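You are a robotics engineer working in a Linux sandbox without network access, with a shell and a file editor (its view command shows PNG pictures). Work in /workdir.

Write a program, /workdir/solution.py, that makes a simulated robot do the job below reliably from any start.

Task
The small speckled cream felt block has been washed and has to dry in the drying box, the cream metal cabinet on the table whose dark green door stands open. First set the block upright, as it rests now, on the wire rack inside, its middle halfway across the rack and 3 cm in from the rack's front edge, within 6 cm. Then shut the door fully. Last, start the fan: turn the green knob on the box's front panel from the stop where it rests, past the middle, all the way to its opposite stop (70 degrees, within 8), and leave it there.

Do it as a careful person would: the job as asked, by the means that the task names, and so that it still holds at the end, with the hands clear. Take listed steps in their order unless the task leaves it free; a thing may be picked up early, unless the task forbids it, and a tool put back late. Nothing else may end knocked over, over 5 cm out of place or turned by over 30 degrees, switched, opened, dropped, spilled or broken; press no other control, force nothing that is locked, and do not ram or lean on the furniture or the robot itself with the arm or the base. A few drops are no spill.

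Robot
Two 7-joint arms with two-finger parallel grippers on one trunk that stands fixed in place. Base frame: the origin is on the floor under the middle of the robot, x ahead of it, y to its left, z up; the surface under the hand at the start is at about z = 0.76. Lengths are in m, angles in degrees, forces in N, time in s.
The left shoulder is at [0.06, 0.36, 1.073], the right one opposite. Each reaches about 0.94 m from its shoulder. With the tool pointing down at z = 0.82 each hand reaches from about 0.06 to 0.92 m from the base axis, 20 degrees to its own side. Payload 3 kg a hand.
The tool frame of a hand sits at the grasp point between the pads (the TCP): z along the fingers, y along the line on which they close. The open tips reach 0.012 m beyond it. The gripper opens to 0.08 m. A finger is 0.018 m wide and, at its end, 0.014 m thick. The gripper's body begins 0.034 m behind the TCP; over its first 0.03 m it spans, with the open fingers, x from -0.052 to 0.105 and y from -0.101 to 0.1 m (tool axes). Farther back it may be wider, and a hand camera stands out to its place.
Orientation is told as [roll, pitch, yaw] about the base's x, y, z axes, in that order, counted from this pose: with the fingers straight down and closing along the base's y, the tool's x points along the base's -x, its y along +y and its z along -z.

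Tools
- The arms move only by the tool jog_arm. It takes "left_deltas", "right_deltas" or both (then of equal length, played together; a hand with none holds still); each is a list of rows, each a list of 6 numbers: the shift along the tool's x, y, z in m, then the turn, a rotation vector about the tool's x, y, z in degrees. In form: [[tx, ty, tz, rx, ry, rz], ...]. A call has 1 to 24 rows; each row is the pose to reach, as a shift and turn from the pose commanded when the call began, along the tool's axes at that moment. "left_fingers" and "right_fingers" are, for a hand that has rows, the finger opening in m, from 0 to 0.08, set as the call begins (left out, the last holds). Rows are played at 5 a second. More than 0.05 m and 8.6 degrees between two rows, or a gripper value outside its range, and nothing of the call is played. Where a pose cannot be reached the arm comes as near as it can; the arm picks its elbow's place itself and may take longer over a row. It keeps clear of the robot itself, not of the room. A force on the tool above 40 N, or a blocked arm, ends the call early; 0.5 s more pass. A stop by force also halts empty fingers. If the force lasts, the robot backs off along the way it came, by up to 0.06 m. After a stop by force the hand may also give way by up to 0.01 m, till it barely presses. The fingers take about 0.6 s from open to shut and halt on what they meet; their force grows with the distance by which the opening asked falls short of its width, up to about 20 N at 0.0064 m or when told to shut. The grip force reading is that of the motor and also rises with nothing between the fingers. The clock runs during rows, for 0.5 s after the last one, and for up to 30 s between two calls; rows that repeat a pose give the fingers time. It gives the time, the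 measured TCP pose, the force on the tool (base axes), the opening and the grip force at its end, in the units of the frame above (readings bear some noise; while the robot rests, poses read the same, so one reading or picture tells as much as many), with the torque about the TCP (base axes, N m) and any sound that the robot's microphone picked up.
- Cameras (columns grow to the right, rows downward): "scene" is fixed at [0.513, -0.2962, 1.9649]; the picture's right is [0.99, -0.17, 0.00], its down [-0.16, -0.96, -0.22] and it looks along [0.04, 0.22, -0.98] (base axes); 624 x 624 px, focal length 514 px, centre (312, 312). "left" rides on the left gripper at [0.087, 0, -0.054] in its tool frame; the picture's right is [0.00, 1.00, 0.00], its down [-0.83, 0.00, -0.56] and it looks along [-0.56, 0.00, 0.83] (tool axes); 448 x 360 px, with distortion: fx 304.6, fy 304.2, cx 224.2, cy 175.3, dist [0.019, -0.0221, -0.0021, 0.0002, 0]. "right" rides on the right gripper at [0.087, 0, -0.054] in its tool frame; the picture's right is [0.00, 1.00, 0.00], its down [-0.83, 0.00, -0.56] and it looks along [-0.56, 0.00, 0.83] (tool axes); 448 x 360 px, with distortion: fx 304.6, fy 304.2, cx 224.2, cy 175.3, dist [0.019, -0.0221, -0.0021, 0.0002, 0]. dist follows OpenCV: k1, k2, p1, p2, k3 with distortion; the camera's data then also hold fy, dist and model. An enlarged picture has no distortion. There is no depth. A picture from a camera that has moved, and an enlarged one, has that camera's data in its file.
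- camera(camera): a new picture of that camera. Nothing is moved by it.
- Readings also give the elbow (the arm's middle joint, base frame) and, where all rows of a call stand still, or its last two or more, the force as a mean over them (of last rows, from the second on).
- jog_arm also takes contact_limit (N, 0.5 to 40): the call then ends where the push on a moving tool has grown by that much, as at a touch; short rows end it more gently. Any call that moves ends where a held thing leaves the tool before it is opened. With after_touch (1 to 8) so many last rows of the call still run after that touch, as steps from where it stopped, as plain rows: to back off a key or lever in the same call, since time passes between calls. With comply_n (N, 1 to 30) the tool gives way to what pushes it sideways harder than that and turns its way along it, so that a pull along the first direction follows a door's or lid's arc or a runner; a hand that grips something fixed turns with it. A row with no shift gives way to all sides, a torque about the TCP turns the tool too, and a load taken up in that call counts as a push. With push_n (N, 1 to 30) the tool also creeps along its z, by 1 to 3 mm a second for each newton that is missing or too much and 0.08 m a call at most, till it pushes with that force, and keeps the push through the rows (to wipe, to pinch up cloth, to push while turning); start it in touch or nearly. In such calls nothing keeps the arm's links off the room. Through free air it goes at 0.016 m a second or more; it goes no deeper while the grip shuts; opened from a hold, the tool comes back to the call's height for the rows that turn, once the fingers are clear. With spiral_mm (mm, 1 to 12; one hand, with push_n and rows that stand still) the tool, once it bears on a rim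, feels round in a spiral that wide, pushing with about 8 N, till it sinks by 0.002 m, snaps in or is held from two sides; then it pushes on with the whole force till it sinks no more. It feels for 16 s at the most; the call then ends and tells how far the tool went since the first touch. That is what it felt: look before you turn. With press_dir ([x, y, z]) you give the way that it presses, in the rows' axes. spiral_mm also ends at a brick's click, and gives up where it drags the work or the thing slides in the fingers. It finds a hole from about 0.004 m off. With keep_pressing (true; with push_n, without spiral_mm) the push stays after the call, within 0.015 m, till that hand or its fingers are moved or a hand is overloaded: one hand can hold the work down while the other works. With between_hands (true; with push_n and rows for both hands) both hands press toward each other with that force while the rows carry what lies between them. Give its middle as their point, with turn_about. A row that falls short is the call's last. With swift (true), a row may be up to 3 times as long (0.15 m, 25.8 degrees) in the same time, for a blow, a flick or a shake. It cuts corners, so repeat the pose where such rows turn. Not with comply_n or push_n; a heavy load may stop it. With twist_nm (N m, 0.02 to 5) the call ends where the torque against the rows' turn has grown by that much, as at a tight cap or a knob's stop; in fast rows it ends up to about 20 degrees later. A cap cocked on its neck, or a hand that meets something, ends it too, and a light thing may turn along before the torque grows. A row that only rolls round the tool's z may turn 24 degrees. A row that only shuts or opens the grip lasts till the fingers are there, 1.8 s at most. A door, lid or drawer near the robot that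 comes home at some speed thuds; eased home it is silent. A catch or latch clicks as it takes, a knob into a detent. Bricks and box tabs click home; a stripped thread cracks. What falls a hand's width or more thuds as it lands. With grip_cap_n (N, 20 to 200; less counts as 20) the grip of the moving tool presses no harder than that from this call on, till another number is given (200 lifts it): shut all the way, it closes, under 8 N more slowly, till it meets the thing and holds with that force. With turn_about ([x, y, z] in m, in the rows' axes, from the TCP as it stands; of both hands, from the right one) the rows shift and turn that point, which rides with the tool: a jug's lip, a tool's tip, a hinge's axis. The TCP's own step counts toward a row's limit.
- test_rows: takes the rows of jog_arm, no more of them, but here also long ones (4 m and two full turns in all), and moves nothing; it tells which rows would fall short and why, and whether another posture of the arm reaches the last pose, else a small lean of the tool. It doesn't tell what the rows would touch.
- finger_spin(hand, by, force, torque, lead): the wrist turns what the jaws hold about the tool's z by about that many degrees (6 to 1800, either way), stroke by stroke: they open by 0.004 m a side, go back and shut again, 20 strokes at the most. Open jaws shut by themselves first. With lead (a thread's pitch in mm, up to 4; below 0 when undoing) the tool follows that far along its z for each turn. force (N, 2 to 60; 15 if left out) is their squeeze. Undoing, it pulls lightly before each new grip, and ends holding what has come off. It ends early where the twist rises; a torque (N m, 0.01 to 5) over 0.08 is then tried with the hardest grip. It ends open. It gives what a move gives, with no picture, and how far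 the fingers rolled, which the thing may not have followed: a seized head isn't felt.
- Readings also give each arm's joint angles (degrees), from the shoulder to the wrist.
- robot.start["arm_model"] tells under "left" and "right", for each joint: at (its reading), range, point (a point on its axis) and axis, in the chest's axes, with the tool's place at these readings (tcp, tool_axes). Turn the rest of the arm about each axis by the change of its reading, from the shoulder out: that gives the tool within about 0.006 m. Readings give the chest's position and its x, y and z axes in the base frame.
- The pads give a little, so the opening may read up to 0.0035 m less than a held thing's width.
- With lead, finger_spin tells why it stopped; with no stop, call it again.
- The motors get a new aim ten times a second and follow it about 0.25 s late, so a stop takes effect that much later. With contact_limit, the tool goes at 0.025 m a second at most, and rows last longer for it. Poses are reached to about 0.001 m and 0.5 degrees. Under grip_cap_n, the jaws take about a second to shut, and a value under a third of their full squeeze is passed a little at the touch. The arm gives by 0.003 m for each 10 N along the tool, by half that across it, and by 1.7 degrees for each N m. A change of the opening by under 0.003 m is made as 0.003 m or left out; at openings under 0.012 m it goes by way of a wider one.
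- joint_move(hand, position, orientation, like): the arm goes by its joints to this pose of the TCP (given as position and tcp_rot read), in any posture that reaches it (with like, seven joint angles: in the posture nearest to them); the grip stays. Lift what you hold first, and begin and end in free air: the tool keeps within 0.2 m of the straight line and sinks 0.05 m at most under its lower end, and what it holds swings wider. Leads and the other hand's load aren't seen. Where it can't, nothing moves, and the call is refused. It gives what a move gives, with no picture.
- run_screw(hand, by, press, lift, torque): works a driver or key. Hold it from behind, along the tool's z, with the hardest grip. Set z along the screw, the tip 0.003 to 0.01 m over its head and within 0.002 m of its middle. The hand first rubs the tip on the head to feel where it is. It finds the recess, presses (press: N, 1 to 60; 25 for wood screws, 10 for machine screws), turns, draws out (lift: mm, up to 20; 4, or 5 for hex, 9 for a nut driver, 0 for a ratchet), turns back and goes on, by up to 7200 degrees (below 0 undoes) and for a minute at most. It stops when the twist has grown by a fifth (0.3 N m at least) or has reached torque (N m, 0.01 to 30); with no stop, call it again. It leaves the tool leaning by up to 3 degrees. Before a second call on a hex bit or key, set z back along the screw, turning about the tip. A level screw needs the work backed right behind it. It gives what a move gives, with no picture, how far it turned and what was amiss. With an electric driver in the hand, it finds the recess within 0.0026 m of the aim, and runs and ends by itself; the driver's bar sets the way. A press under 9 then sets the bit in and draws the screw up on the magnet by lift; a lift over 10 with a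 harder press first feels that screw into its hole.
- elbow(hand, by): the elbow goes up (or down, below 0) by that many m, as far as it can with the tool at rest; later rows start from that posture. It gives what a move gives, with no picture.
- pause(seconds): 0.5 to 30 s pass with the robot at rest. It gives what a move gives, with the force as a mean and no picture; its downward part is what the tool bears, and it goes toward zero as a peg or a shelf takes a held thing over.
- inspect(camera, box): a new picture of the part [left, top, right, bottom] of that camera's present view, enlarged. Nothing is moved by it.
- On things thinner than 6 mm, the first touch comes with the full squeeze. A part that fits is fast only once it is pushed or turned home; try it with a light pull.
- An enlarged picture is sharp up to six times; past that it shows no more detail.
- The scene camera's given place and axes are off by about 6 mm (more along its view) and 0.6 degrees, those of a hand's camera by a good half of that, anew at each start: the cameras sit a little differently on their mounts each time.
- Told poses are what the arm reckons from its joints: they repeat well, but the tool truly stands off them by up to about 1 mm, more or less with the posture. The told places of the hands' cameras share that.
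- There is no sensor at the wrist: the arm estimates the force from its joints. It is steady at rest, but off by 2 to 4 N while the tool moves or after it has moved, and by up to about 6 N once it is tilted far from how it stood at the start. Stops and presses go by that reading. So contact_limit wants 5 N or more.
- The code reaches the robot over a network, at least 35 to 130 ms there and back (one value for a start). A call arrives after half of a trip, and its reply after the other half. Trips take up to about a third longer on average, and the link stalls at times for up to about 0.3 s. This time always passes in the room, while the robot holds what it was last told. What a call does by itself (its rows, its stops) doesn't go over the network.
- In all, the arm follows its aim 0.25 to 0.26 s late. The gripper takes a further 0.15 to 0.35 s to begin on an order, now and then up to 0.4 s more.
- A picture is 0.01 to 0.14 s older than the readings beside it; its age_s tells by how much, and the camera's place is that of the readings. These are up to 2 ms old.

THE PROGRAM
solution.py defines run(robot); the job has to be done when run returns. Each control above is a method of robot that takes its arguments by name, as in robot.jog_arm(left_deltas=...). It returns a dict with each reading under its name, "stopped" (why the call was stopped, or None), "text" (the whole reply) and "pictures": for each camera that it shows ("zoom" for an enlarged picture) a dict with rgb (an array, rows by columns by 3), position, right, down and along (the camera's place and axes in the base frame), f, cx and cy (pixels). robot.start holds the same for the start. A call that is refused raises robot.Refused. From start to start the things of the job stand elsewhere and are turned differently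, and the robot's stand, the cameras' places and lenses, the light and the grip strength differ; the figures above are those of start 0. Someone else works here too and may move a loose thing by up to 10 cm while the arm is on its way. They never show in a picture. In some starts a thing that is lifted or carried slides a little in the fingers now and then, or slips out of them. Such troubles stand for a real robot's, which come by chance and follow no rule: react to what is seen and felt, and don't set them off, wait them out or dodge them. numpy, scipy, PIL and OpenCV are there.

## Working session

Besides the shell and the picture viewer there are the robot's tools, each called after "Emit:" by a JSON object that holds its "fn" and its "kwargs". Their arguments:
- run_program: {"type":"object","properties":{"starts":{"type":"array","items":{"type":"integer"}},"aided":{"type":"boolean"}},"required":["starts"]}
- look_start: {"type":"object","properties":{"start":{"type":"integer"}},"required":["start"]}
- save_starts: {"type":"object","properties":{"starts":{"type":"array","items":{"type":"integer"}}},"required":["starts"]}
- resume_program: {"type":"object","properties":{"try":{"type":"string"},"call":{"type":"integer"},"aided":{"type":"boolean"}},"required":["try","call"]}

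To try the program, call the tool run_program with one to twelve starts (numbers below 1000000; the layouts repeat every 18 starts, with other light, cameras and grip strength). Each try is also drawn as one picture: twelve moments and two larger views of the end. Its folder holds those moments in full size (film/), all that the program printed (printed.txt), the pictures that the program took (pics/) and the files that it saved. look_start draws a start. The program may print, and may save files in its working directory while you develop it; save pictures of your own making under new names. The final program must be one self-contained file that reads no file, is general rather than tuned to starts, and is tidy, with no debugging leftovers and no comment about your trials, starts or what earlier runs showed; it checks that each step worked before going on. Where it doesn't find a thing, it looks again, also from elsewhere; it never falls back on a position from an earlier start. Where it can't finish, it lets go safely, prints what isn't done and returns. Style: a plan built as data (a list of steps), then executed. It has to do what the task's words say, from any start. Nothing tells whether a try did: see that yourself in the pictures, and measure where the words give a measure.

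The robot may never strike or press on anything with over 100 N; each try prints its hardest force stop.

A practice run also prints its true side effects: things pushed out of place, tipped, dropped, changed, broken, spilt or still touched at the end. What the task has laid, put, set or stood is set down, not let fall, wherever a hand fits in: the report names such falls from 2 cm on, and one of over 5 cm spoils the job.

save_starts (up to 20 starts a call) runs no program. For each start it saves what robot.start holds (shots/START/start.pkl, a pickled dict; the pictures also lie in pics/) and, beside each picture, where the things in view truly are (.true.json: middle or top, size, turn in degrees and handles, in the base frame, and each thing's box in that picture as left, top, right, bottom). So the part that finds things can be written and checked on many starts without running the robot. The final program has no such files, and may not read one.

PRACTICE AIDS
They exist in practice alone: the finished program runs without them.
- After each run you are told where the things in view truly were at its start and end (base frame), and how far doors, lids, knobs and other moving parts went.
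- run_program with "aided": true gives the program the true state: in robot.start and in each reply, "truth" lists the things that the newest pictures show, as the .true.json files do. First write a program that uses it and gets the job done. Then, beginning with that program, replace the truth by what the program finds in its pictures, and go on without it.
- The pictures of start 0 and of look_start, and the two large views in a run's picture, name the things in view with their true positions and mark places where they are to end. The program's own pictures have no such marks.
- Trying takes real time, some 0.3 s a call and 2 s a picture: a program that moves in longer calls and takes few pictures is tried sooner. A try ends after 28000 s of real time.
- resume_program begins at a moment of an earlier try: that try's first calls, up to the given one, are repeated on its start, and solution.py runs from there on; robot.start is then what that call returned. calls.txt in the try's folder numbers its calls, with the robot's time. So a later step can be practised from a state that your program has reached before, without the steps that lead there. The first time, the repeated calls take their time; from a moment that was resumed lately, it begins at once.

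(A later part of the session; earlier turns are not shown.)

View /workdir/pics/all0.png

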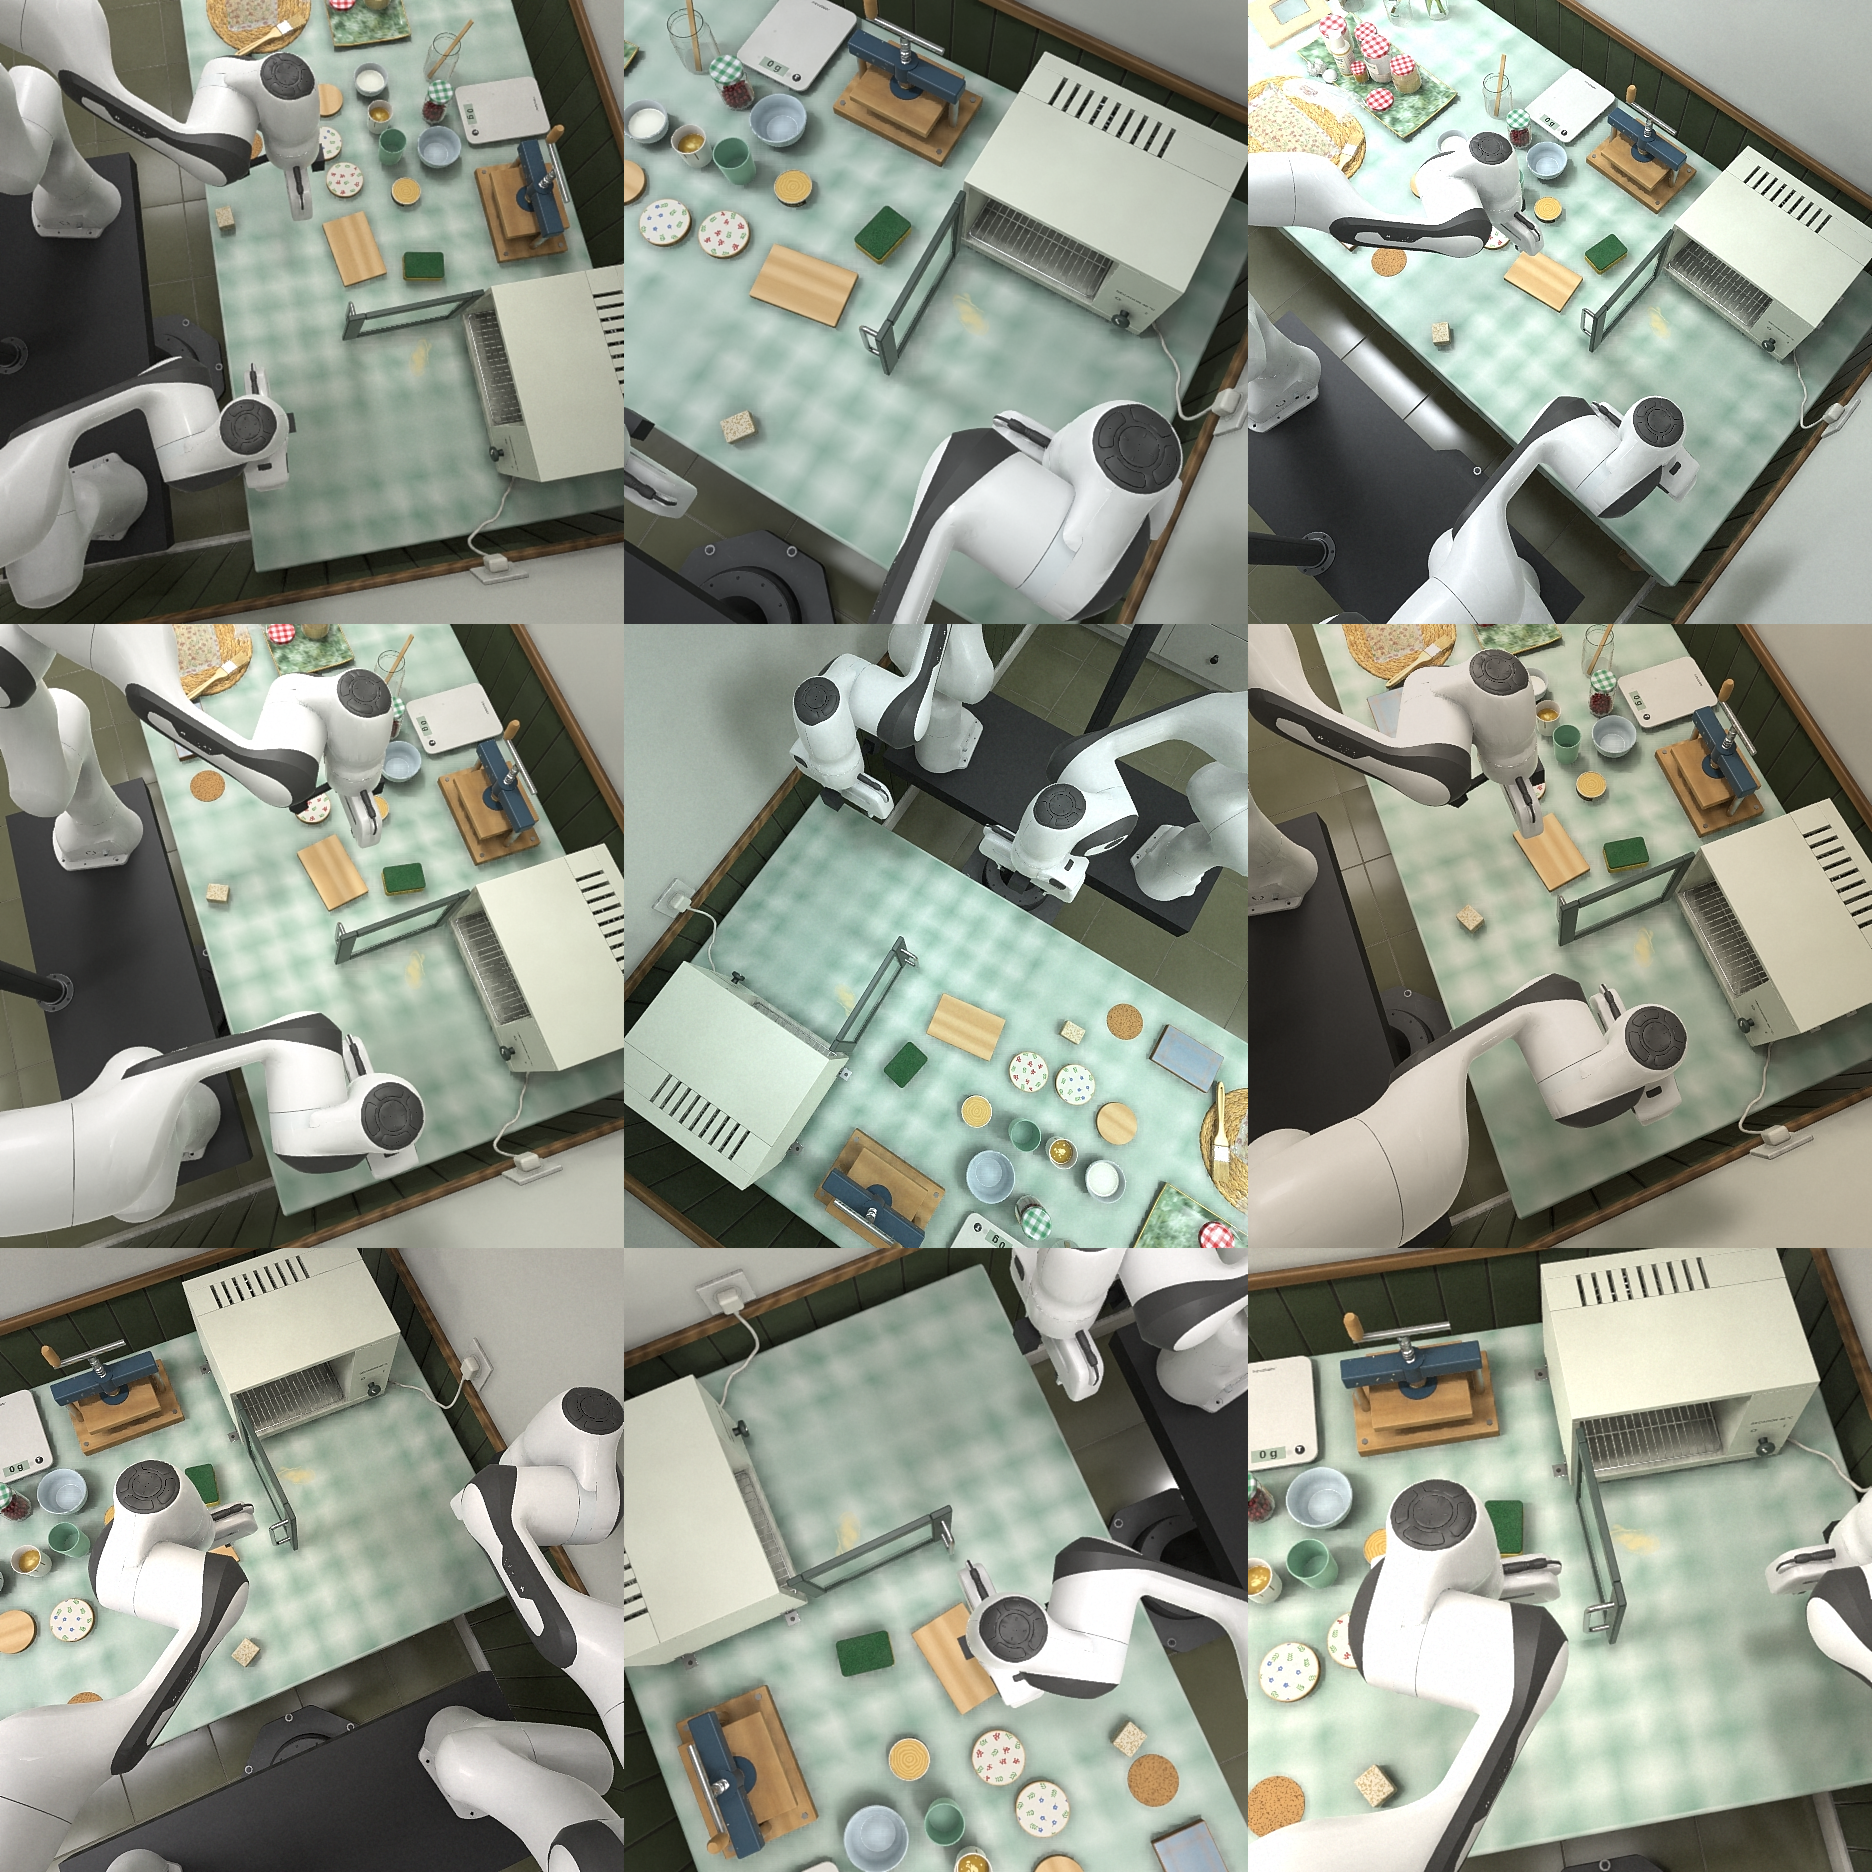

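View /workdir/pics/all1.png

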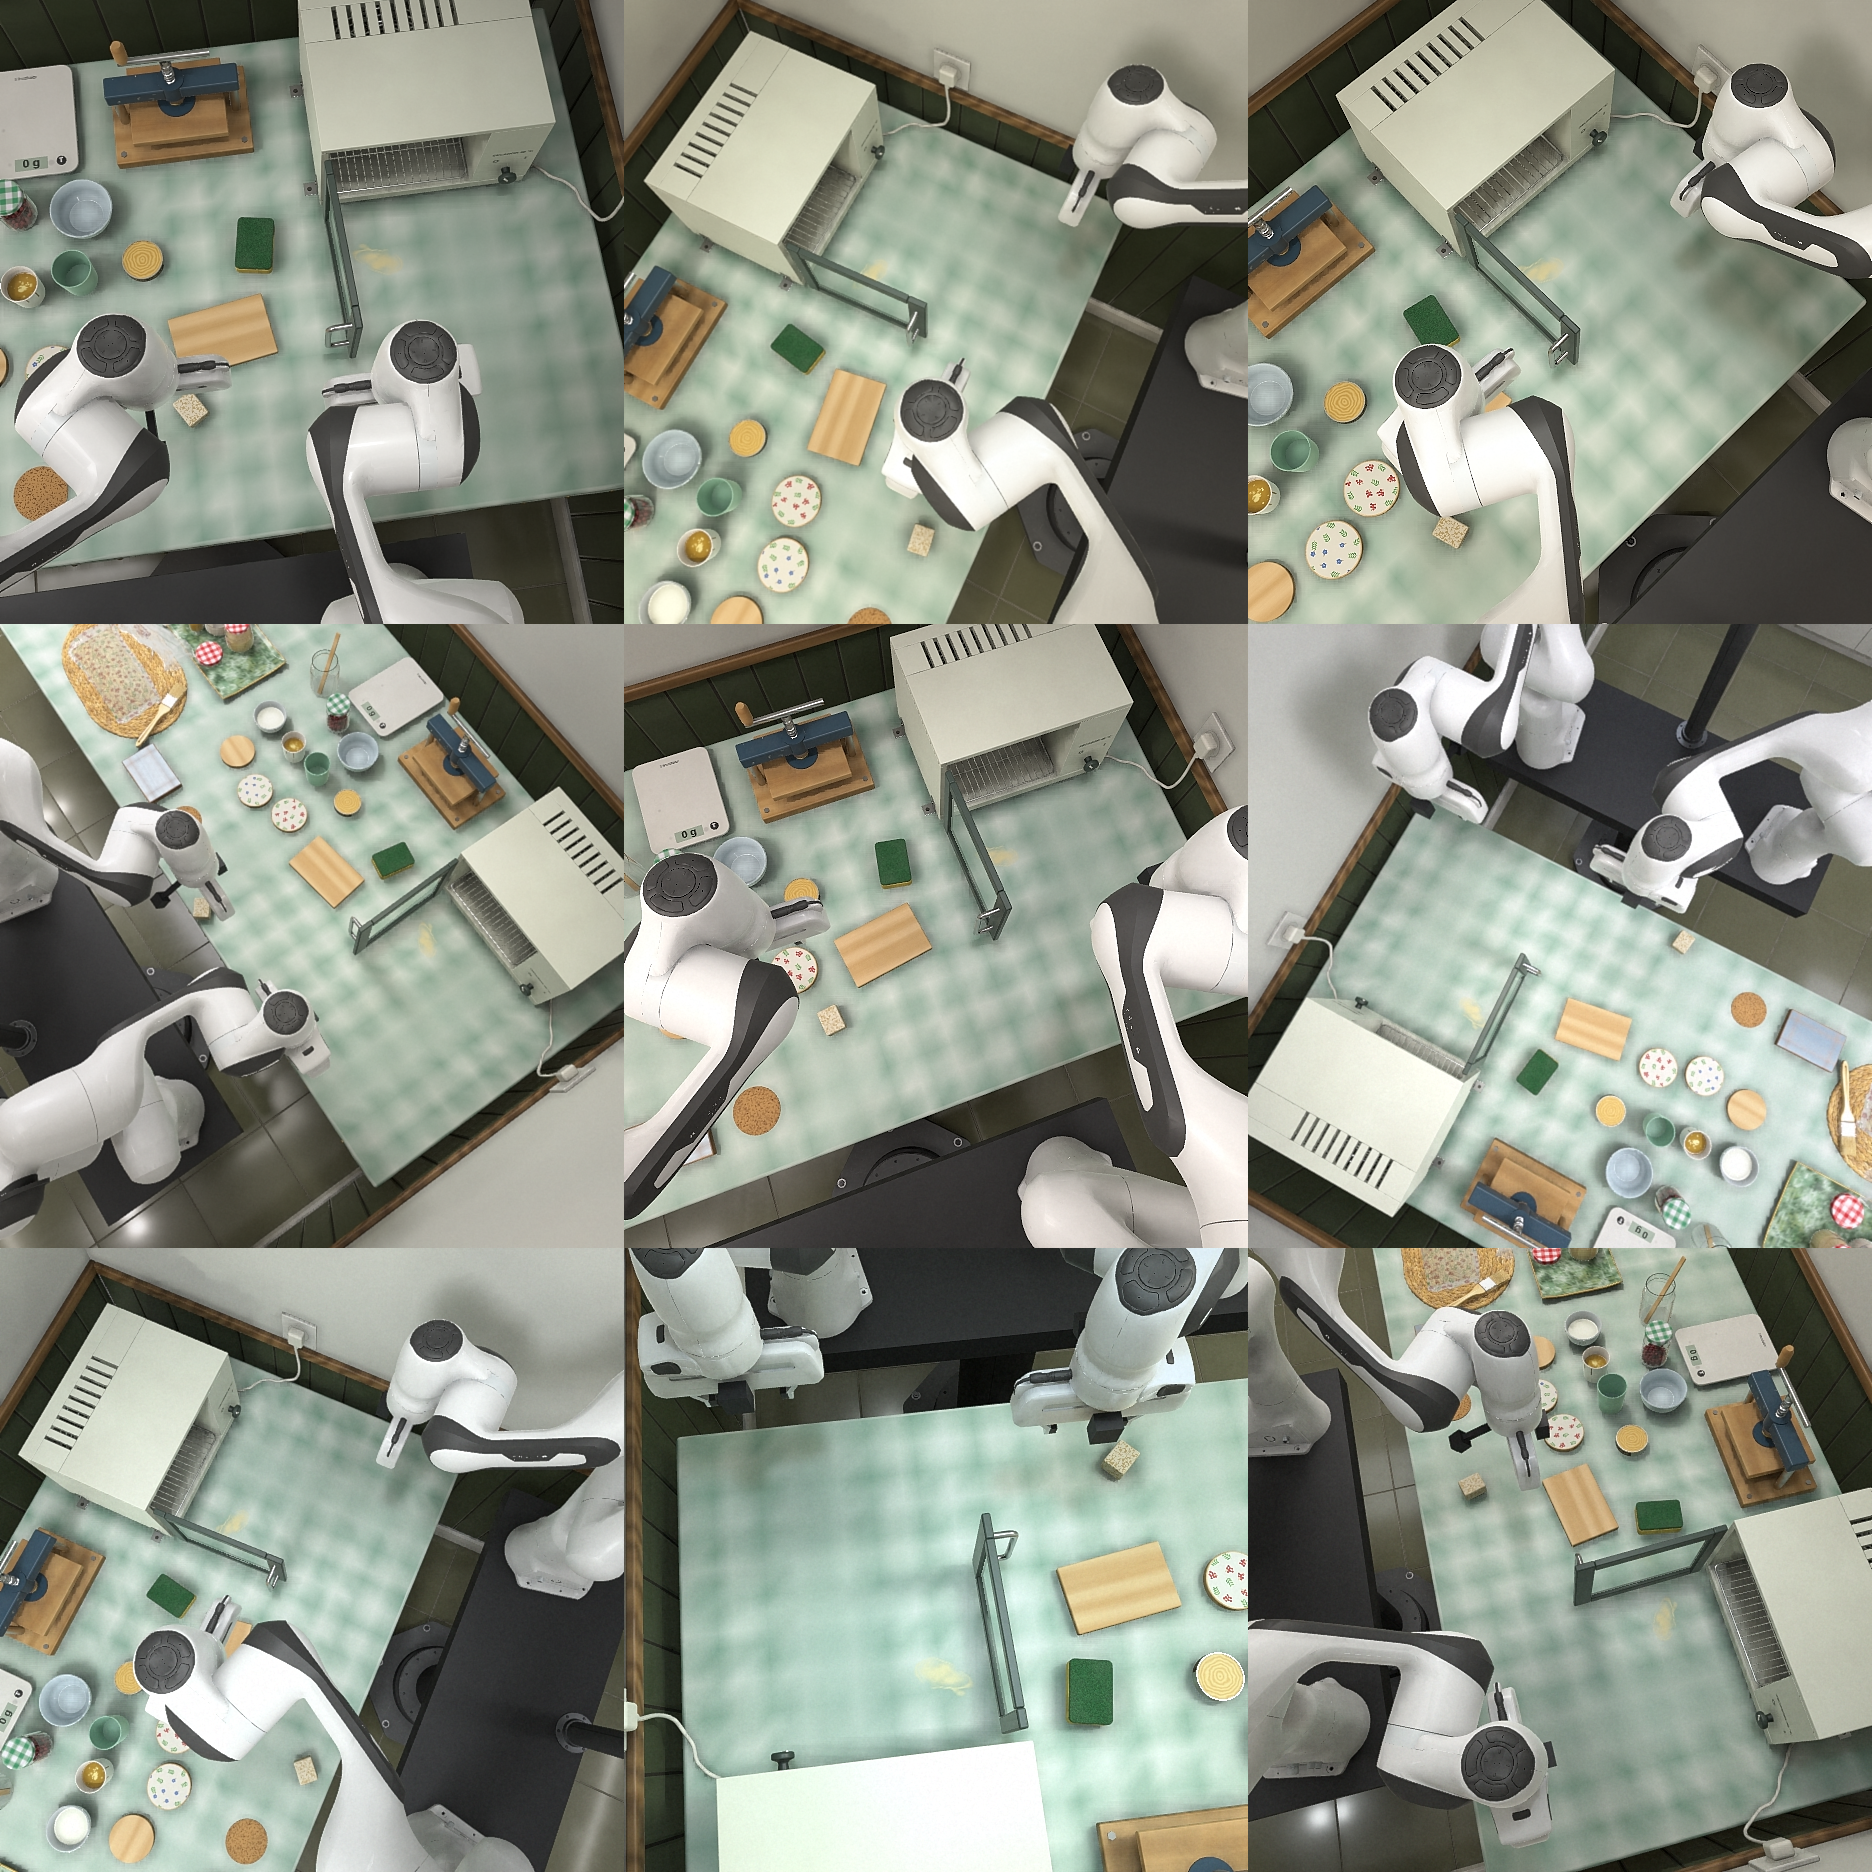

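```bash
cd /workdir; cat > tab.py <<'E'
import json,pickle,numpy as np,sys
for s in map(int,sys.argv[1:]):
    d=pickle.load(open(f'shots/{s}/start.pkl','rb'))
    T={}
    for c in ['scene','left','right']:
        for t in json.load(open(f'shots/{s}/pics/000_{c}.true.json'))['things']: T[t['name']]=t
    b=T.get('felt block');do=T.get('drying box door');k=T.get('drying box knob')
    print(s,'blk',b and (b['centre'],b['yaw'],b['size']),'\n   door',do and (do['pivot'],do['now'],do['handles'],do['centre']),'\n   knob',k and (k['pivot'],k['axis'],k['now'],k['shut_open']))
    p=d['pictures']['scene']
    print('   L',d['left_position'],d['left_tcp_rot'],'R',d['right_position'],d['right_tcp_rot'],'chest',d['chest position'],'cam',p['position'],p['f'],p['rgb'].shape, d['pictures']['left']['f'])
    print('   ', {n:t['centre'] for n,t in T.items() if 'box' not in n and 'felt' not in n})
E
python3 tab.py $(seq 0 17)
```

```text
0 blk ([0.393, 0.249, 0.774], -85.0, [0.05, 0.04, 0.028]) 
   door ([0.896, -0.082, 0.776], 88.0, [[0.641, -0.055, 0.887]], [0.752, -0.092, 0.887]) 
   knob ([0.91, -0.404, 0.84], [1.0, 0.0, 0.0], -35.0, [-35.0, 35.0])
   L [0.5636, 0.1537, 1.1026] [0.0, 0.0, 0.0] R [0.4428, -0.2752, 1.0264] [0.0, 0.0, 0.0] chest [-0.0001, 0.0, 1.073] cam [ 0.513  -0.2962  1.9649] 513.8 (624, 624, 3) 304.6
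    {'wooden plaque': [0.695, 0.12, 0.768], 'berry coaster': [0.705, 0.305, 0.767], 'blue flower coaster': [0.67, 0.415, 0.767], 'sponge': [0.85, 0.045, 0.776], 'wax tin': [0.85, 0.245, 0.77]}
1 blk ([0.423, 0.072, 0.774], 144.0, [0.05, 0.04, 0.028]) 
   door ([0.896, -0.082, 0.776], 88.0, [[0.641, -0.055, 0.887]], [0.752, -0.092, 0.887]) 
   knob ([0.91, -0.404, 0.84], [1.0, 0.0, 0.0], -35.0, [-35.0, 35.0])
   L [0.3321, 0.0487, 1.1174] [-0.1, -0.1, 0.0] R [0.5676, -0.3955, 1.1256] [0.0, 0.0, 0.0] chest [0.0, -0.0001, 1.0731] cam [ 0.4376 -0.2843  1.9083] 667.0 (624, 624, 3) 304.6
    {}
2 blk ([0.368, 0.151, 0.774], -130.0, [0.05, 0.04, 0.028]) 
   door ([0.846, -0.132, 0.776], 88.0, [[0.591, -0.105, 0.887]], [0.702, -0.142, 0.887]) 
   knob ([0.86, -0.454, 0.84], [1.0, 0.0, 0.0], -35.0, [-35.0, 35.0])
   L [0.5653, 0.0987, 1.0746] [0.0, 0.0, 0.2] R [0.3828, -0.3932, 1.1176] [0.0, 0.0, 0.0] chest [0.0, 0.0001, 1.0729] cam [ 0.1566 -0.4198  2.2232] 637.1 (624, 624, 3) 304.6
    {'wooden plaque': [0.645, 0.07, 0.768], 'berry coaster': [0.655, 0.255, 0.767], 'sponge': [0.8, -0.005, 0.776], 'wax tin': [0.8, 0.195, 0.77], 'blue flower coaster': [0.62, 0.365, 0.767], 'mixing cup': [0.782, 0.308, 0.795]}
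3 blk ([0.266, 0.102, 0.774], -25.0, [0.05, 0.04, 0.028]) 
   door ([0.746, -0.132, 0.776], 88.0, [[0.491, -0.105, 0.887]], [0.602, -0.142, 0.887]) 
   knob ([0.76, -0.454, 0.84], [1.0, 0.0, 0.0], -35.0, [-35.0, 35.0])
   L [0.5497, 0.0455, 1.1195] [0.0, 0.1, 0.0] R [0.4112, -0.4328, 1.0758] [0.0, 0.1, 0.1] chest [0.0001, -0.0001, 1.0729] cam [ 0.341  -0.3671  1.9301] 511.3 (624, 624, 3) 304.6
    {'wooden plaque': [0.545, 0.07, 0.768], 'sponge': [0.7, -0.005, 0.776], 'wax tin': [0.7, 0.195, 0.77], 'berry coaster': [0.555, 0.255, 0.767], 'mixing cup': [0.682, 0.308, 0.795]}
4 blk ([0.567, 0.348, 0.774], 91.0, [0.05, 0.04, 0.028]) 
   door ([0.896, -0.082, 0.776], 88.0, [[0.641, -0.055, 0.887]], [0.752, -0.092, 0.887]) 
   knob ([0.91, -0.404, 0.84], [1.0, 0.0, 0.0], -35.0, [-35.0, 35.0])
   L [0.4072, 0.0551, 1.0807] [-0.1, -0.1, 0.1] R [0.4577, -0.3241, 1.0949] [0.2, 0.0, -0.1] chest [-0.0001, 0.0002, 1.073] cam [0.7775 0.0829 1.9584] 471.6 (624, 624, 3) 304.6
    {'wooden plaque': [0.695, 0.12, 0.768]}
5 blk ([0.417, 0.081, 0.774], -66.0, [0.05, 0.04, 0.028]) 
   door ([0.846, -0.032, 0.776], 88.0, [[0.591, -0.005, 0.887]], [0.702, -0.042, 0.887]) 
   knob ([0.86, -0.354, 0.84], [1.0, 0.0, 0.0], -35.0, [-35.0, 35.0])
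   L [0.5618, 0.1403, 1.0771] [0.0, 0.0, 0.0] R [0.5639, -0.3245, 1.0192] [0.0, 0.0, -0.1] chest [0.0, 0.0001, 1.073] cam [ 0.4374 -0.345   1.8612] 521.7 (624, 624, 3) 304.6
    {'wooden plaque': [0.645, 0.17, 0.768], 'sponge': [0.8, 0.095, 0.776], 'berry coaster': [0.655, 0.355, 0.767], 'wax tin': [0.8, 0.295, 0.77]}
6 blk ([0.406, -0.011, 0.774], -61.0, [0.05, 0.04, 0.028]) 
   door ([0.846, -0.182, 0.776], 88.0, [[0.591, -0.155, 0.887]], [0.702, -0.192, 0.887]) 
   knob ([0.86, -0.504, 0.84], [1.0, 0.0, 0.0], -35.0, [-35.0, 35.0])
   L [0.5553, -0.0281, 1.0853] [0.0, 0.0, -0.1] R [0.4451, -0.5181, 1.0968] [0.0, 0.1, 0.0] chest [0.0, -0.0001, 1.0731] cam [ 0.2959 -0.11    1.8801] 509.4 (624, 624, 3) 304.6
    {'wooden plaque': [0.645, 0.02, 0.768], 'sponge': [0.8, -0.055, 0.776], 'berry coaster': [0.655, 0.205, 0.767], 'wax tin': [0.8, 0.145, 0.77]}
7 blk ([0.482, 0.215, 0.774], -153.0, [0.05, 0.04, 0.028]) 
   door ([0.896, -0.232, 0.776], 88.0, [[0.641, -0.205, 0.887]], [0.752, -0.242, 0.887]) 
   knob ([0.91, -0.554, 0.84], [1.0, 0.0, 0.0], -35.0, [-35.0, 35.0])
   L [0.6459, -0.0476, 1.0173] [0.0, 0.0, 0.0] R [0.422, -0.3835, 1.1107] [0.0, 0.0, 0.0] chest [0.0, 0.0001, 1.073] cam [ 0.7264 -0.0529  2.0078] 681.9 (624, 624, 3) 304.6
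    {'wooden plaque': [0.695, -0.03, 0.768], 'sponge': [0.85, -0.105, 0.776], 'berry coaster': [0.705, 0.155, 0.767], 'wax tin': [0.85, 0.095, 0.77], 'mixing cup': [0.832, 0.208, 0.795], 'blue flower coaster': [0.67, 0.265, 0.767]}
8 blk ([0.423, 0.344, 0.774], -148.0, [0.05, 0.04, 0.028]) 
   door ([0.846, -0.032, 0.776], 88.0, [[0.591, -0.005, 0.887]], [0.702, -0.042, 0.887]) 
   knob ([0.86, -0.354, 0.84], [1.0, 0.0, 0.0], -35.0, [-35.0, 35.0])
   L [0.5713, 0.1395, 1.106] [0.0, 0.0, 0.0] R [0.5562, -0.3206, 1.0204] [0.0, 0.0, -0.3] chest [-0.0002, -0.0001, 1.073] cam [0.3209 0.0795 1.9318] 738.5 (624, 624, 3) 304.6
    {'wooden plaque': [0.645, 0.17, 0.768], 'sponge': [0.8, 0.095, 0.776], 'berry coaster': [0.655, 0.355, 0.767], 'wax tin': [0.8, 0.295, 0.77]}
9 blk ([0.425, -0.064, 0.774], 32.0, [0.05, 0.04, 0.028]) 
   door ([0.746, -0.332, 0.776], 88.0, [[0.491, -0.305, 0.887]], [0.602, -0.342, 0.887]) 
   knob ([0.76, -0.654, 0.84], [1.0, 0.0, 0.0], -35.0, [-35.0, 35.0])
   L [0.4058, -0.0622, 1.0846] [0.0, 0.0, 0.0] R [0.3586, -0.3776, 1.0752] [0.0, 0.0, 0.0] chest [0.0001, -0.0, 1.0729] cam [ 0.1955 -0.2392  2.2149] 857.2 (624, 624, 3) 304.6
    {'wooden plaque': [0.545, -0.13, 0.768], 'berry coaster': [0.555, 0.055, 0.767], 'blue flower coaster': [0.52, 0.165, 0.767], 'cork facing': [0.32, 0.2, 0.761], 'wax tin': [0.7, -0.005, 0.77], 'mixing cup': [0.682, 0.108, 0.795], 'sponge': [0.7, -0.205, 0.776]}
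10 blk ([0.458, 0.261, 0.774], -82.0, [0.05, 0.04, 0.028]) 
   door ([0.896, -0.082, 0.776], 88.0, [[0.641, -0.055, 0.887]], [0.752, -0.092, 0.887]) 
   knob ([0.91, -0.404, 0.84], [1.0, 0.0, 0.0], -35.0, [-35.0, 35.0])
   L [0.5217, 0.0915, 1.0433] [0.0, -0.1, 0.0] R [0.4701, -0.4099, 1.0249] [0.0, 0.1, 0.0] chest [-0.0, 0.0, 1.073] cam [0.4949 0.1559 1.9446] 584.1 (624, 624, 3) 304.6
    {'wooden plaque': [0.695, 0.12, 0.768], 'berry coaster': [0.705, 0.305, 0.767], 'sponge': [0.85, 0.045, 0.776], 'blue flower coaster': [0.67, 0.415, 0.767]}
11 blk ([0.459, 0.252, 0.774], -161.0, [0.05, 0.04, 0.028]) 
   door ([0.796, -0.082, 0.776], 88.0, [[0.541, -0.055, 0.887]], [0.652, -0.092, 0.887]) 
   knob ([0.81, -0.404, 0.84], [1.0, 0.0, 0.0], -35.0, [-35.0, 35.0])
   L [0.5241, 0.1226, 1.1122] [0.0, -0.1, -0.1] R [0.5444, -0.4144, 1.0338] [0.0, 0.0, 0.0] chest [-0.0002, 0.0002, 1.073] cam [0.3021 0.1414 2.2401] 857.2 (624, 624, 3) 304.6
    {'wooden plaque': [0.595, 0.12, 0.768], 'berry coaster': [0.605, 0.305, 0.767], 'sponge': [0.75, 0.045, 0.776], 'wax tin': [0.75, 0.245, 0.77]}
12 blk ([0.38, 0.015, 0.774], 53.0, [0.05, 0.04, 0.028]) 
   door ([0.896, -0.282, 0.776], 88.0, [[0.641, -0.255, 0.887]], [0.752, -0.292, 0.887]) 
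   knob ([0.91, -0.604, 0.84], [1.0, 0.0, 0.0], -35.0, [-35.0, 35.0])
   L [0.4078, -0.0458, 1.0483] [0.0, 0.0, 0.0] R [0.3867, -0.3988, 1.0452] [0.0, 0.0, 0.0] chest [0.0002, 0.0, 1.073] cam [ 0.3484 -0.533   2.2945] 629.8 (624, 624, 3) 304.6
    {'wooden plaque': [0.695, -0.08, 0.768], 'cork facing': [0.47, 0.25, 0.761], 'berry coaster': [0.705, 0.105, 0.767]}
13 blk ([0.483, -0.038, 0.774], -173.0, [0.05, 0.04, 0.028]) 
   door ([0.796, -0.382, 0.776], 88.0, [[0.541, -0.355, 0.887]], [0.652, -0.392, 0.887]) 
   knob ([0.81, -0.704, 0.84], [1.0, 0.0, 0.0], -35.0, [-35.0, 35.0])
   L [0.5662, -0.026, 1.0951] [0.0, 0.0, 0.0] R [0.4166, -0.5494, 1.1258] [0.0, 0.1, 0.0] chest [0.0002, -0.0003, 1.0731] cam [ 0.3173 -0.2004  1.8898] 563.4 (624, 624, 3) 304.6
    {'berry coaster': [0.605, 0.005, 0.767], 'blue flower coaster': [0.57, 0.115, 0.767], 'mixing cup': [0.732, 0.058, 0.795], 'wooden plaque': [0.595, -0.18, 0.768], 'wax tin': [0.75, -0.055, 0.77], 'paint cup': [0.72, 0.15, 0.79], 'plain coaster': [0.595, 0.24, 0.767], 'cork facing': [0.37, 0.15, 0.761], 'bead bowl': [0.85, 0.04, 0.783], 'bead jar lid': [0.87, 0.16, 0.847], 'sponge': [0.75, -0.255, 0.776]}
14 blk ([0.394, 0.225, 0.774], -10.0, [0.05, 0.04, 0.028]) 
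   door ([0.896, -0.082, 0.776], 88.0, [[0.641, -0.055, 0.887]], [0.752, -0.092, 0.887]) 
   knob ([0.91, -0.404, 0.84], [1.0, 0.0, 0.0], -35.0, [-35.0, 35.0])
   L [0.4081, 0.0481, 1.054] [0.0, -0.1, 0.0] R [0.4474, -0.3607, 1.1153] [0.0, 0.1, 0.0] chest [0.0001, -0.0001, 1.0729] cam [0.6947 0.0212 1.9875] 479.7 (624, 624, 3) 304.6
    {'wooden plaque': [0.695, 0.12, 0.768]}
15 blk ([0.364, 0.315, 0.774], -47.0, [0.05, 0.04, 0.028]) 
   door ([0.846, -0.032, 0.776], 88.0, [[0.591, -0.005, 0.887]], [0.702, -0.042, 0.887]) 
   knob ([0.86, -0.354, 0.84], [1.0, 0.0, 0.0], -35.0, [-35.0, 35.0])
   L [0.5997, 0.1678, 1.1196] [0.0, 0.0, -0.1] R [0.4717, -0.3654, 1.0526] [0.0, -0.1, 0.0] chest [0.0, 0.0, 1.073] cam [0.4611 0.1036 1.9826] 528.2 (624, 624, 3) 304.6
    {'wooden plaque': [0.645, 0.17, 0.768], 'berry coaster': [0.655, 0.355, 0.767], 'sponge': [0.8, 0.095, 0.776], 'wax tin': [0.8, 0.295, 0.77], 'mixing cup': [0.782, 0.408, 0.795]}
16 blk ([0.434, 0.111, 0.774], 134.0, [0.05, 0.04, 0.028]) 
   door ([0.846, -0.132, 0.776], 88.0, [[0.591, -0.105, 0.887]], [0.702, -0.142, 0.887]) 
   knob ([0.86, -0.454, 0.84], [1.0, 0.0, 0.0], -35.0, [-35.0, 35.0])
   L [0.4851, -0.0103, 1.0463] [0.0, 0.0, 0.0] R [0.401, -0.4288, 1.0502] [0.0, 0.0, 0.0] chest [0.0002, 0.0, 1.073] cam [ 0.8585 -0.2455  1.8423] 708.2 (624, 624, 3) 304.6
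    {'wooden plaque': [0.645, 0.07, 0.768], 'sponge': [0.8, -0.005, 0.776], 'berry coaster': [0.655, 0.255, 0.767]}
17 blk ([0.426, 0.068, 0.774], 15.0, [0.05, 0.04, 0.028]) 
   door ([0.846, -0.232, 0.776], 88.0, [[0.591, -0.205, 0.887]], [0.702, -0.242, 0.887]) 
   knob ([0.86, -0.554, 0.84], [1.0, 0.0, 0.0], -35.0, [-35.0, 35.0])
   L [0.5313, -0.0279, 1.0369] [0.0, 0.0, 0.0] R [0.4197, -0.5243, 1.0271] [0.0, 0.1, 0.0] chest [0.0002, 0.0001, 1.073] cam [ 0.4828 -0.5465  1.893 ] 564.0 (624, 624, 3) 304.6
    {'wooden plaque': [0.645, -0.03, 0.768], 'berry coaster': [0.655, 0.155, 0.767], 'sponge': [0.8, -0.105, 0.776], 'wax tin': [0.8, 0.095, 0.77], 'blue flower coaster': [0.62, 0.265, 0.767], 'mixing cup': [0.782, 0.208, 0.795], 'cork facing': [0.42, 0.3, 0.761]}
```

```bash
cd /workdir; mkdir -p dev; cat > dev/kin.py <<'E'
import numpy as np
from scipy.spatial.transform import Rotation as Rot
R0=np.diag([-1.,1.,-1.])
def unit(v):
    v=np.asarray(v,float); return v/np.linalg.norm(v)
def rpy2R(rpy): return Rot.from_euler('xyz',rpy,degrees=True).as_matrix()@R0
def R2rpy(R): return Rot.from_matrix(R@R0).as_euler('xyz',degrees=True)
def tool_R(heading,tilt,roll=180.):
    return (Rot.from_euler('z',heading,degrees=True)*Rot.from_euler('y',-tilt,degrees=True)).as_matrix()@R0@Rot.from_euler('z',roll,degrees=True).as_matrix()
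class Arm:
    def __init__(s,start,hand):
        m=start['arm_model'][hand]
        s.at=np.array(m['at']);s.rng=np.array(m['range']);s.pt=np.array(m['point'])+start['chest position'];s.ax=np.array([unit(a) for a in m['axis']])
        s.tcp=np.array(m['tcp'])+start['chest position'];s.R=np.array(m['tool_axes']).T
    def fk(s,q):
        R=np.eye(3);t=np.zeros(3);P=[];A=[]
        for i in range(7):
            p=R@s.pt[i]+t;a=R@s.ax[i];P.append(p);A.append(a)
            Q=Rot.from_rotvec(a*np.radians(q[i]-s.at[i])).as_matrix()
            R=Q@R;t=Q@(t-p)+p
        return R@s.tcp+t,R@s.R,np.array(P),np.array(A)
    def ik(s,p,R,q0,it=100):
        q=np.array(q0,float)
        for _ in range(it):
            x,Q,P,A=s.fk(q)
            e=np.r_[p-x,0.3*Rot.from_matrix(R@Q.T).as_rotvec()]
            if np.linalg.norm(e)<1e-4:break
            J=np.r_[np.cross(A,x-P).T,0.3*A.T]
            d=J.T@np.linalg.solve(J@J.T+1e-4*np.eye(6),e)
            d*=min(1,0.3/np.abs(d).max())
            q=np.clip(q+np.degrees(d),s.rng[:,0]+2,s.rng[:,1]-2)
        return q,np.linalg.norm(e)
E
cat > dev/t1.py <<'E'
import pickle,numpy as np
from kin import *
np.set_printoptions(precision=3,suppress=True,linewidth=150)
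d=pickle.load(open('../shots/0/start.pkl','rb'))
a=Arm(d,'right')
x,R,P,A=a.fk(np.zeros(7));print(x,R,P,A)
for roll in (180,0):
  for tilt in (30,40,50,60):
    for X in (0.92,0.935,0.95,0.96):
        q,e=a.ik(np.array([X,-0.23,0.805]),tool_R(0,tilt,roll),[10,60,0,50,0,130,-170 if roll else 0])
        print(roll,tilt,X,q.round(0),round(e,4))
E
cd dev; python3 t1.py
```

```text
[-0.028 -0.36   1.98 ] [[ 1. -0.  0.]
 [ 0.  1.  0.]
 [-0. -0.  1.]] [[ 0.06  -0.36   1.073]
 [ 0.06  -0.36   1.073]
 [ 0.06  -0.36   1.389]
 [ 0.142 -0.36   1.389]
 [ 0.06  -0.36   1.773]
 [ 0.06  -0.36   1.773]
 [-0.028 -0.36   1.88 ]] [[ 0.  0.  1.]
 [ 0.  1.  0.]
 [ 0. -0.  1.]
 [-0.  1. -0.]
 [-0.  0.  1.]
 [-0.  1. -0.]
 [ 0.  0.  1.]]
180 30 0.92 [  11.   73.   -3.   51.   -4.   27. -166.] 0.0
180 30 0.935 [  10.   82.   -3.   34.   -4.   35. -167.] 0.0
180 30 0.95 [  11.   83.   -6.   32.   -0.   36. -168.] 0.0169
180 30 0.96 [  10.   89.   -5.   20.   -0.   41. -169.] 0.0255
180 40 0.92 [  13.   71.   -8.   60.   -6.   10. -161.] 0.0001
180 40 0.935 [  12.   76.   -7.   50.   -6.   15. -162.] 0.0001
180 40 0.95 [  10.   87.   -6.   30.   -5.   24. -164.] 0.0001
180 40 0.96 [  11.   91.   -9.   23.   -0.   27. -166.] 0.0143
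180 50 0.92 [  17.   74.  -16.   62.   -7.   -4. -154.] 0.0
180 50 0.935 [  15.   78.  -14.   54.   -7.    0. -155.] 0.0001
180 50 0.95 [  13.   84.  -12.   41.   -7.    6. -157.] 0.0
180 50 0.96 [  11.   95.  -15.   22.   -0.   15. -161.] 0.0046
180 60 0.92 [  24.   80.  -29.   61.   -0.  -15. -147.] 0.0
180 60 0.935 [  21.   84.  -28.   52.   -0.  -11. -147.] 0.0
180 60 0.95 [  17.   90.  -27.   38.   -1.   -4. -148.] 0.0
180 60 0.96 [  17.   90.  -26.   38.    0.   -4. -149.] 0.0069
0 30 0.92 [12. 73. -6. 51. -1. 27. 12.] 0.0
0 30 0.935 [11. 82. -5. 34. -1. 35. 12.] 0.0
0 30 0.95 [11. 83. -6. 32. -0. 35. 12.] 0.0166
0 30 0.96 [10. 89. -5. 21. -0. 40. 11.] 0.0259
0 40 0.92 [14. 71. -9. 60. -2. 10. 16.] 0.0001
0 40 0.935 [13. 76. -9. 50. -2. 15. 16.] 0.0
0 40 0.95 [11. 87. -8. 30. -2. 24. 15.] 0.0001
0 40 0.96 [11. 90. -9. 24. -0. 27. 14.] 0.0146
0 50 0.92 [ 18.  74. -16.  62.  -1.  -4.  21.] 0.0001
0 50 0.935 [ 16.  78. -15.  54.  -1.   0.  21.] 0.0001
0 50 0.95 [ 14.  84. -14.  41.  -1.   6.  20.] 0.0
0 50 0.96 [ 11.  95. -15.  22.  -0.  15.  19.] 0.0046
0 60 0.92 [ 23.  80. -26.  61.   6. -15.  25.] 0.0
0 60 0.935 [ 21.  84. -26.  52.   6. -11.  25.] 0.0
0 60 0.95 [ 18.  91. -27.  37.   6.  -4.  26.] 0.0
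0 60 0.96 [ 17.  90. -26.  38.   0.  -4.  31.] 0.0067
```

Emit:
{"fn": "look_start", "kwargs": {"start": 8}}

```text
time_s: 0.0
left_position: [0.5713, 0.1395, 1.106]
left_tcp_rot: [0.0, 0.0, 0.0]
left_force: [0.0, 0.0, 0.0]
left_wrist_torque: [0.0, 0.0, 0.0]
left_opening: 0.08
left_finger_force: 0.1
left_joint angles: [18.3, 0.2, 5.0, 113.1, 0.0, 66.7, 23.4]
left_elbow: [0.137, 0.3269, 1.3889]
right_position: [0.5562, -0.3206, 1.0204]
right_tcp_rot: [0.0, 0.0, -0.3]
right_force: [0.0, 0.0, 0.0]
right_wrist_torque: [0.0, 0.0, 0.0]
right_opening: 0.08
right_finger_force: 0.0
right_joint angles: [1.4, -5.0, 3.1, 132.4, 0.3, 52.6, 4.6]
right_elbow: [0.1141, -0.3541, 1.3951]
chest position: [-0.0002, -0.0001, 1.073]
chest axes: [[1.0, 0.0, 0.0], [0.0, 1.0, 0.0], [0.0, 0.0, 1.0]]
pictures: runs/002_start8/pics/000_scene.png, runs/002_start8/pics/000_right.png, runs/002_start8/pics/000_left.png
```

View /workdir/runs/002_start8/pics/000_scene.png

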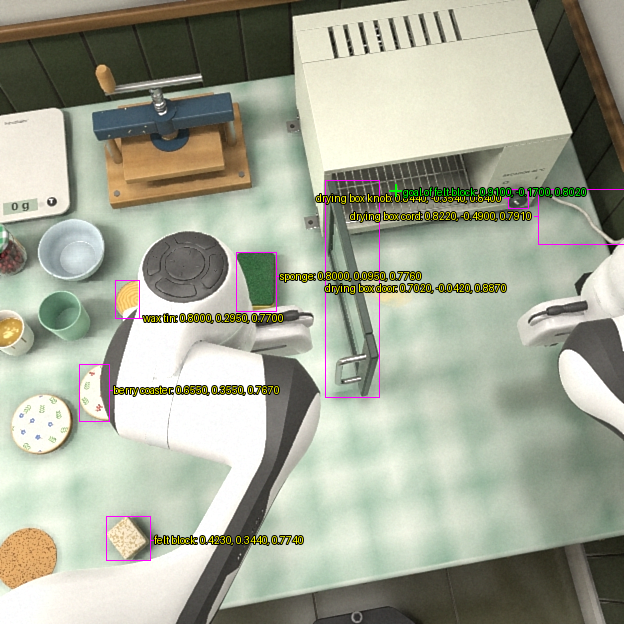

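```bash
cd /workdir; cat > dev/base.py <<'E'
import numpy as np, pickle, json
from scipy.spatial.transform import Rotation as Rot
R0=np.diag([-1.,1.,-1.])
def unit(v):
    v=np.asarray(v,float); return v/np.linalg.norm(v)
def rpy2R(rpy): return Rot.from_euler('xyz',rpy,degrees=True).as_matrix()@R0
def R2rpy(R): return Rot.from_matrix(R@R0).as_euler('xyz',degrees=True)
def tool_R(heading,tilt,roll=180.):
    return (Rot.from_euler('z',heading,degrees=True)*Rot.from_euler('y',-tilt,degrees=True)).as_matrix()@R0@Rot.from_euler('z',roll,degrees=True).as_matrix()
class B:
    def __init__(s,robot): s.r=robot; s.s=robot.start; s.n=0; s.T={}; s.up(robot.start)
    def up(s,d):
        if 'right_position' in d: s.s=d
        for t in (d.get('truth') or []): s.T[t['name']]=t
        return d
    def pose(s,h): return np.array(s.s[h+'_position']),rpy2R(s.s[h+'_tcp_rot'])
    def move(s,h,p,R=None,step=0.04,ang=8,**kw):
        while True:
            p0,Q=s.pose(h)
            if R is None: R=Q
            d=Q.T@(np.array(p)-p0); w=Rot.from_matrix(Q.T@R).as_rotvec(degrees=True)
            n=max(1,int(np.ceil(max(np.linalg.norm(d)/step,np.linalg.norm(w)/ang))))
            rows=[[float(x) for x in np.r_[d,w]*(i+1)/n] for i in range(min(n,24))]
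            o=s.up(s.r.jog_arm(**{h+'_deltas':rows},**kw))
            if n<=24 or o['stopped']: break
        p0,Q=s.pose(h)
        print('move',h,np.round(p,3),'err',np.round(p0-p,4),round(np.degrees(Rot.from_matrix(Q.T@R).magnitude()),1),o[h+'_joint angles'],o[h+'_force'],o['stopped'],list(o['pictures']))
        return o
    def snap(s,cam,box=None,name=None):
        o=s.up(s.r.camera(camera=cam) if box is None else s.r.inspect(camera=cam,box=box))
        p=o['pictures'][cam if box is None else 'zoom']
        s.n+=1
        pickle.dump(p,open(f'{name or "p%02d"%s.n}.pkl','wb'))
        return p
E
cat dev/base.py > solution.py; cat >> solution.py <<'E'
def run(robot):
    b=B(robot)
    piv=np.array([0.846,-0.032,0])
    b.move('left',[0.35,0.45,1.15])
    o=robot.inspect(camera='scene',box=[280,0,624,344]); print(o.keys(), o['text'], {k:(v if k!='rgb' else v.shape) for k,v in o['pictures']['zoom'].items()})
    b.snap('scene')
    b.snap('scene',[480,140,584,244])
    o=b.move('right',piv+[-0.35,-0.2,1.0],tool_R(0,35,0)); print(o['text'])
    b.snap('right');b.snap('right',[0,0,448,360]);b.snap('right',[60,60,260,260]);b.snap('right',[200,60,400,260])
    b.move('right',piv+[-0.2,-0.30,0.95],tool_R(0,35,0))
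    b.snap('right');b.snap('right',[124,50,324,250]);
    b.move('right',piv+[-0.2,-0.16,0.95],tool_R(0,35,0))
    b.snap('right')
    b.move('left',piv+[-0.3,0.3,1.0],tool_R(-60,30,0))
    b.snap('left');b.snap('left',[100,50,350,300])
    b.move('right',piv+[-0.45,-0.2,1.0],tool_R(0,45,0))
    b.move('right',piv+[-0.45,-0.2,1.0],tool_R(0,45,-90))
    b.move('right',piv+[-0.45,-0.2,1.0],tool_R(0,45,-179))
    b.snap('right')
    b.move('left',piv+[-0.5,0.15,1.02],tool_R(-90,55,0))
    b.snap('left');b.snap('left',[100,50,350,300]);b.snap('scene')
E
```

```text
(no output)
```

Emit:
{"fn": "run_program", "kwargs": {"starts": [8], "aided": true}}

```text
start 8: the program ran to its end; ended at 26 s after 25 calls; force stops 0; side effects: none; picture: runs/003_start8/film.png
truly, at the start (base frame, m): felt block middle [0.423, 0.344, 0.774], turned -148.0 degrees; drying box rack top [0.97, -0.17, 0.802], turned -90.0 degrees; drying box door middle [0.702, -0.042, 0.887], turned to 88.0 degrees (shut 0.0, open 110.0); drying box knob middle [0.844, -0.354, 0.84], turned to -35.0 degrees (shut -35.0, open 35.0); wooden plaque middle [0.645, 0.17, 0.768], turned -81.0 degrees; drying box cord middle [0.822, -0.49, 0.791]; sponge middle [0.8, 0.095, 0.776]; berry coaster middle [0.655, 0.355, 0.767], turned -10.0 degrees; wax tin middle [0.8, 0.295, 0.77], turned -90.0 degrees
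truly, at the end (base frame, m): felt block middle [0.423, 0.344, 0.774], turned -148.0 degrees; drying box door middle [0.702, -0.042, 0.887], turned to 88.0 degrees (shut 0.0, open 110.0); drying box knob middle [0.844, -0.354, 0.84], turned to -35.0 degrees (shut -35.0, open 35.0); wooden plaque middle [0.645, 0.17, 0.768], turned -81.0 degrees
truly, parts that move: drying box door turns from 0 (shut) to 110 (open) degrees: 88 at the start, 88 to 88 on the way, 88 at the end; drying box knob turns from -35 (shut) to 35 (open) degrees: -35 at the start, -35 to -35 on the way, -35 at the end
move left [0.35 0.45 1.15] err [-0.0004 -0.0005 -0.0004] 0.3 [2.1, -49.5, -14.5, 148.1, -10.9, 80.5, -5.7] [2.5, -0.8, 0.4] None []
dict_keys(['stopped', 'text', '1.81 times; it has an f, cx and cy of its own', 'truth', 'pictures']) 1.81 times; it has an f, cx and cy of its own {'position': array([0.3209, 0.0795, 1.9318]), 'right': array([-0.1744, -0.9847,  0.    ]), 'down': array([-0.9282,  0.1644, -0.3339]), 'along': array([ 0.3288, -0.0582, -0.9426]), 'f': 1339.6, 'cx': 58.0, 'cy': 566.0, 'age_s': 0.035, 'rgb': (624, 624, 3)}
move right [ 0.496 -0.232  1.   ] err [-0.0003  0.0002  0.0003] 0.1 [-12.8, -19.7, 28.3, 162.8, -20.6, 1.0, 37.4] [-1.5, -1.3, 1.2] None []
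time_s: 4.6
left_position: [0.3496, 0.45, 1.1498]
left_tcp_rot: [0.0, 0.0, 0.0]
left_force: [1.1, 0.6, -0.4]
left_wrist_torque: [0.02, 0.18, -0.09]
left_opening: 0.08
left_finger_force: 0.1
left_joint angles: [2.1, -49.3, -14.4, 148.0, -11.0, 80.6, -5.5]
left_elbow: [-0.1271, 0.3868, 1.3401]
right_position: [0.4957, -0.2318, 1.0003]
right_tcp_rot: [0.1, -35.0, -0.1]
right_force: [-1.5, -1.3, 1.2]
right_wrist_torque: [0.26, 0.09, -0.16]
right_opening: 0.08
right_finger_force: 0.2
right_joint angles: [-12.8, -19.7, 28.3, 162.8, -20.6, 1.0, 37.4]
right_elbow: [0.0311, -0.3128, 1.395]
right joints allow a turn about the tool's z of: [150.0, -280.0]
chest position: [-0.0003, 0.0001, 1.073]
chest axes: [[1.0, 0.0, 0.0001], [0.0, 1.0, -0.0002], [-0.0001, 0.0002, 1.0]]
move right [ 0.646 -0.332  0.95 ] err [0.     0.0003 0.    ] 0.7 [-163.4, -11.4, 163.1, 140.2, -18.4, -6.7, 19.9] [-0.4, -0.5, 2.8] None []
move right [ 0.646 -0.192  0.95 ] err [ 0.0003 -0.0007  0.0015] 0.8 [-125.8, -16.8, 140.3, 135.0, -15.2, -1.7, 34.6] [-0.8, 0.3, 0.0] None []
move left [0.546 0.268 1.   ] err [0.0002 0.0004 0.0003] 0.3 [59.4, -14.7, -52.3, 146.5, 27.2, 26.9, -76.3] [-0.2, -0.4, -0.6] None []
move right [ 0.396 -0.232  1.   ] err [ 0.0003 -0.0001  0.    ] 0.4 [-5.4, -30.3, 56.6, 164.7, 113.2, -10.6, -62.5] [0.0, -0.2, 2.5] None []
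move right [ 0.396 -0.232  1.   ] err [-0.0001 -0.0006 -0.0006] 0.4 [-6.3, -32.0, 59.1, 166.6, 108.0, -9.4, -145.0] [-1.4, -1.0, 2.8] None []
move right [ 0.396 -0.232  1.   ] err [0.0004 0.0005 0.0004] 0.3 [-2.9, -35.4, 56.8, 174.5, 76.6, -7.1, -201.1] [1.0, -0.2, 3.8] None []
move left [0.346 0.118 1.02 ] err [0.0005 0.0007 0.0009] 0.2 [74.3, -50.8, -51.8, 172.0, 33.7, 19.2, -94.3] [1.2, 1.3, 2.2] None []
```

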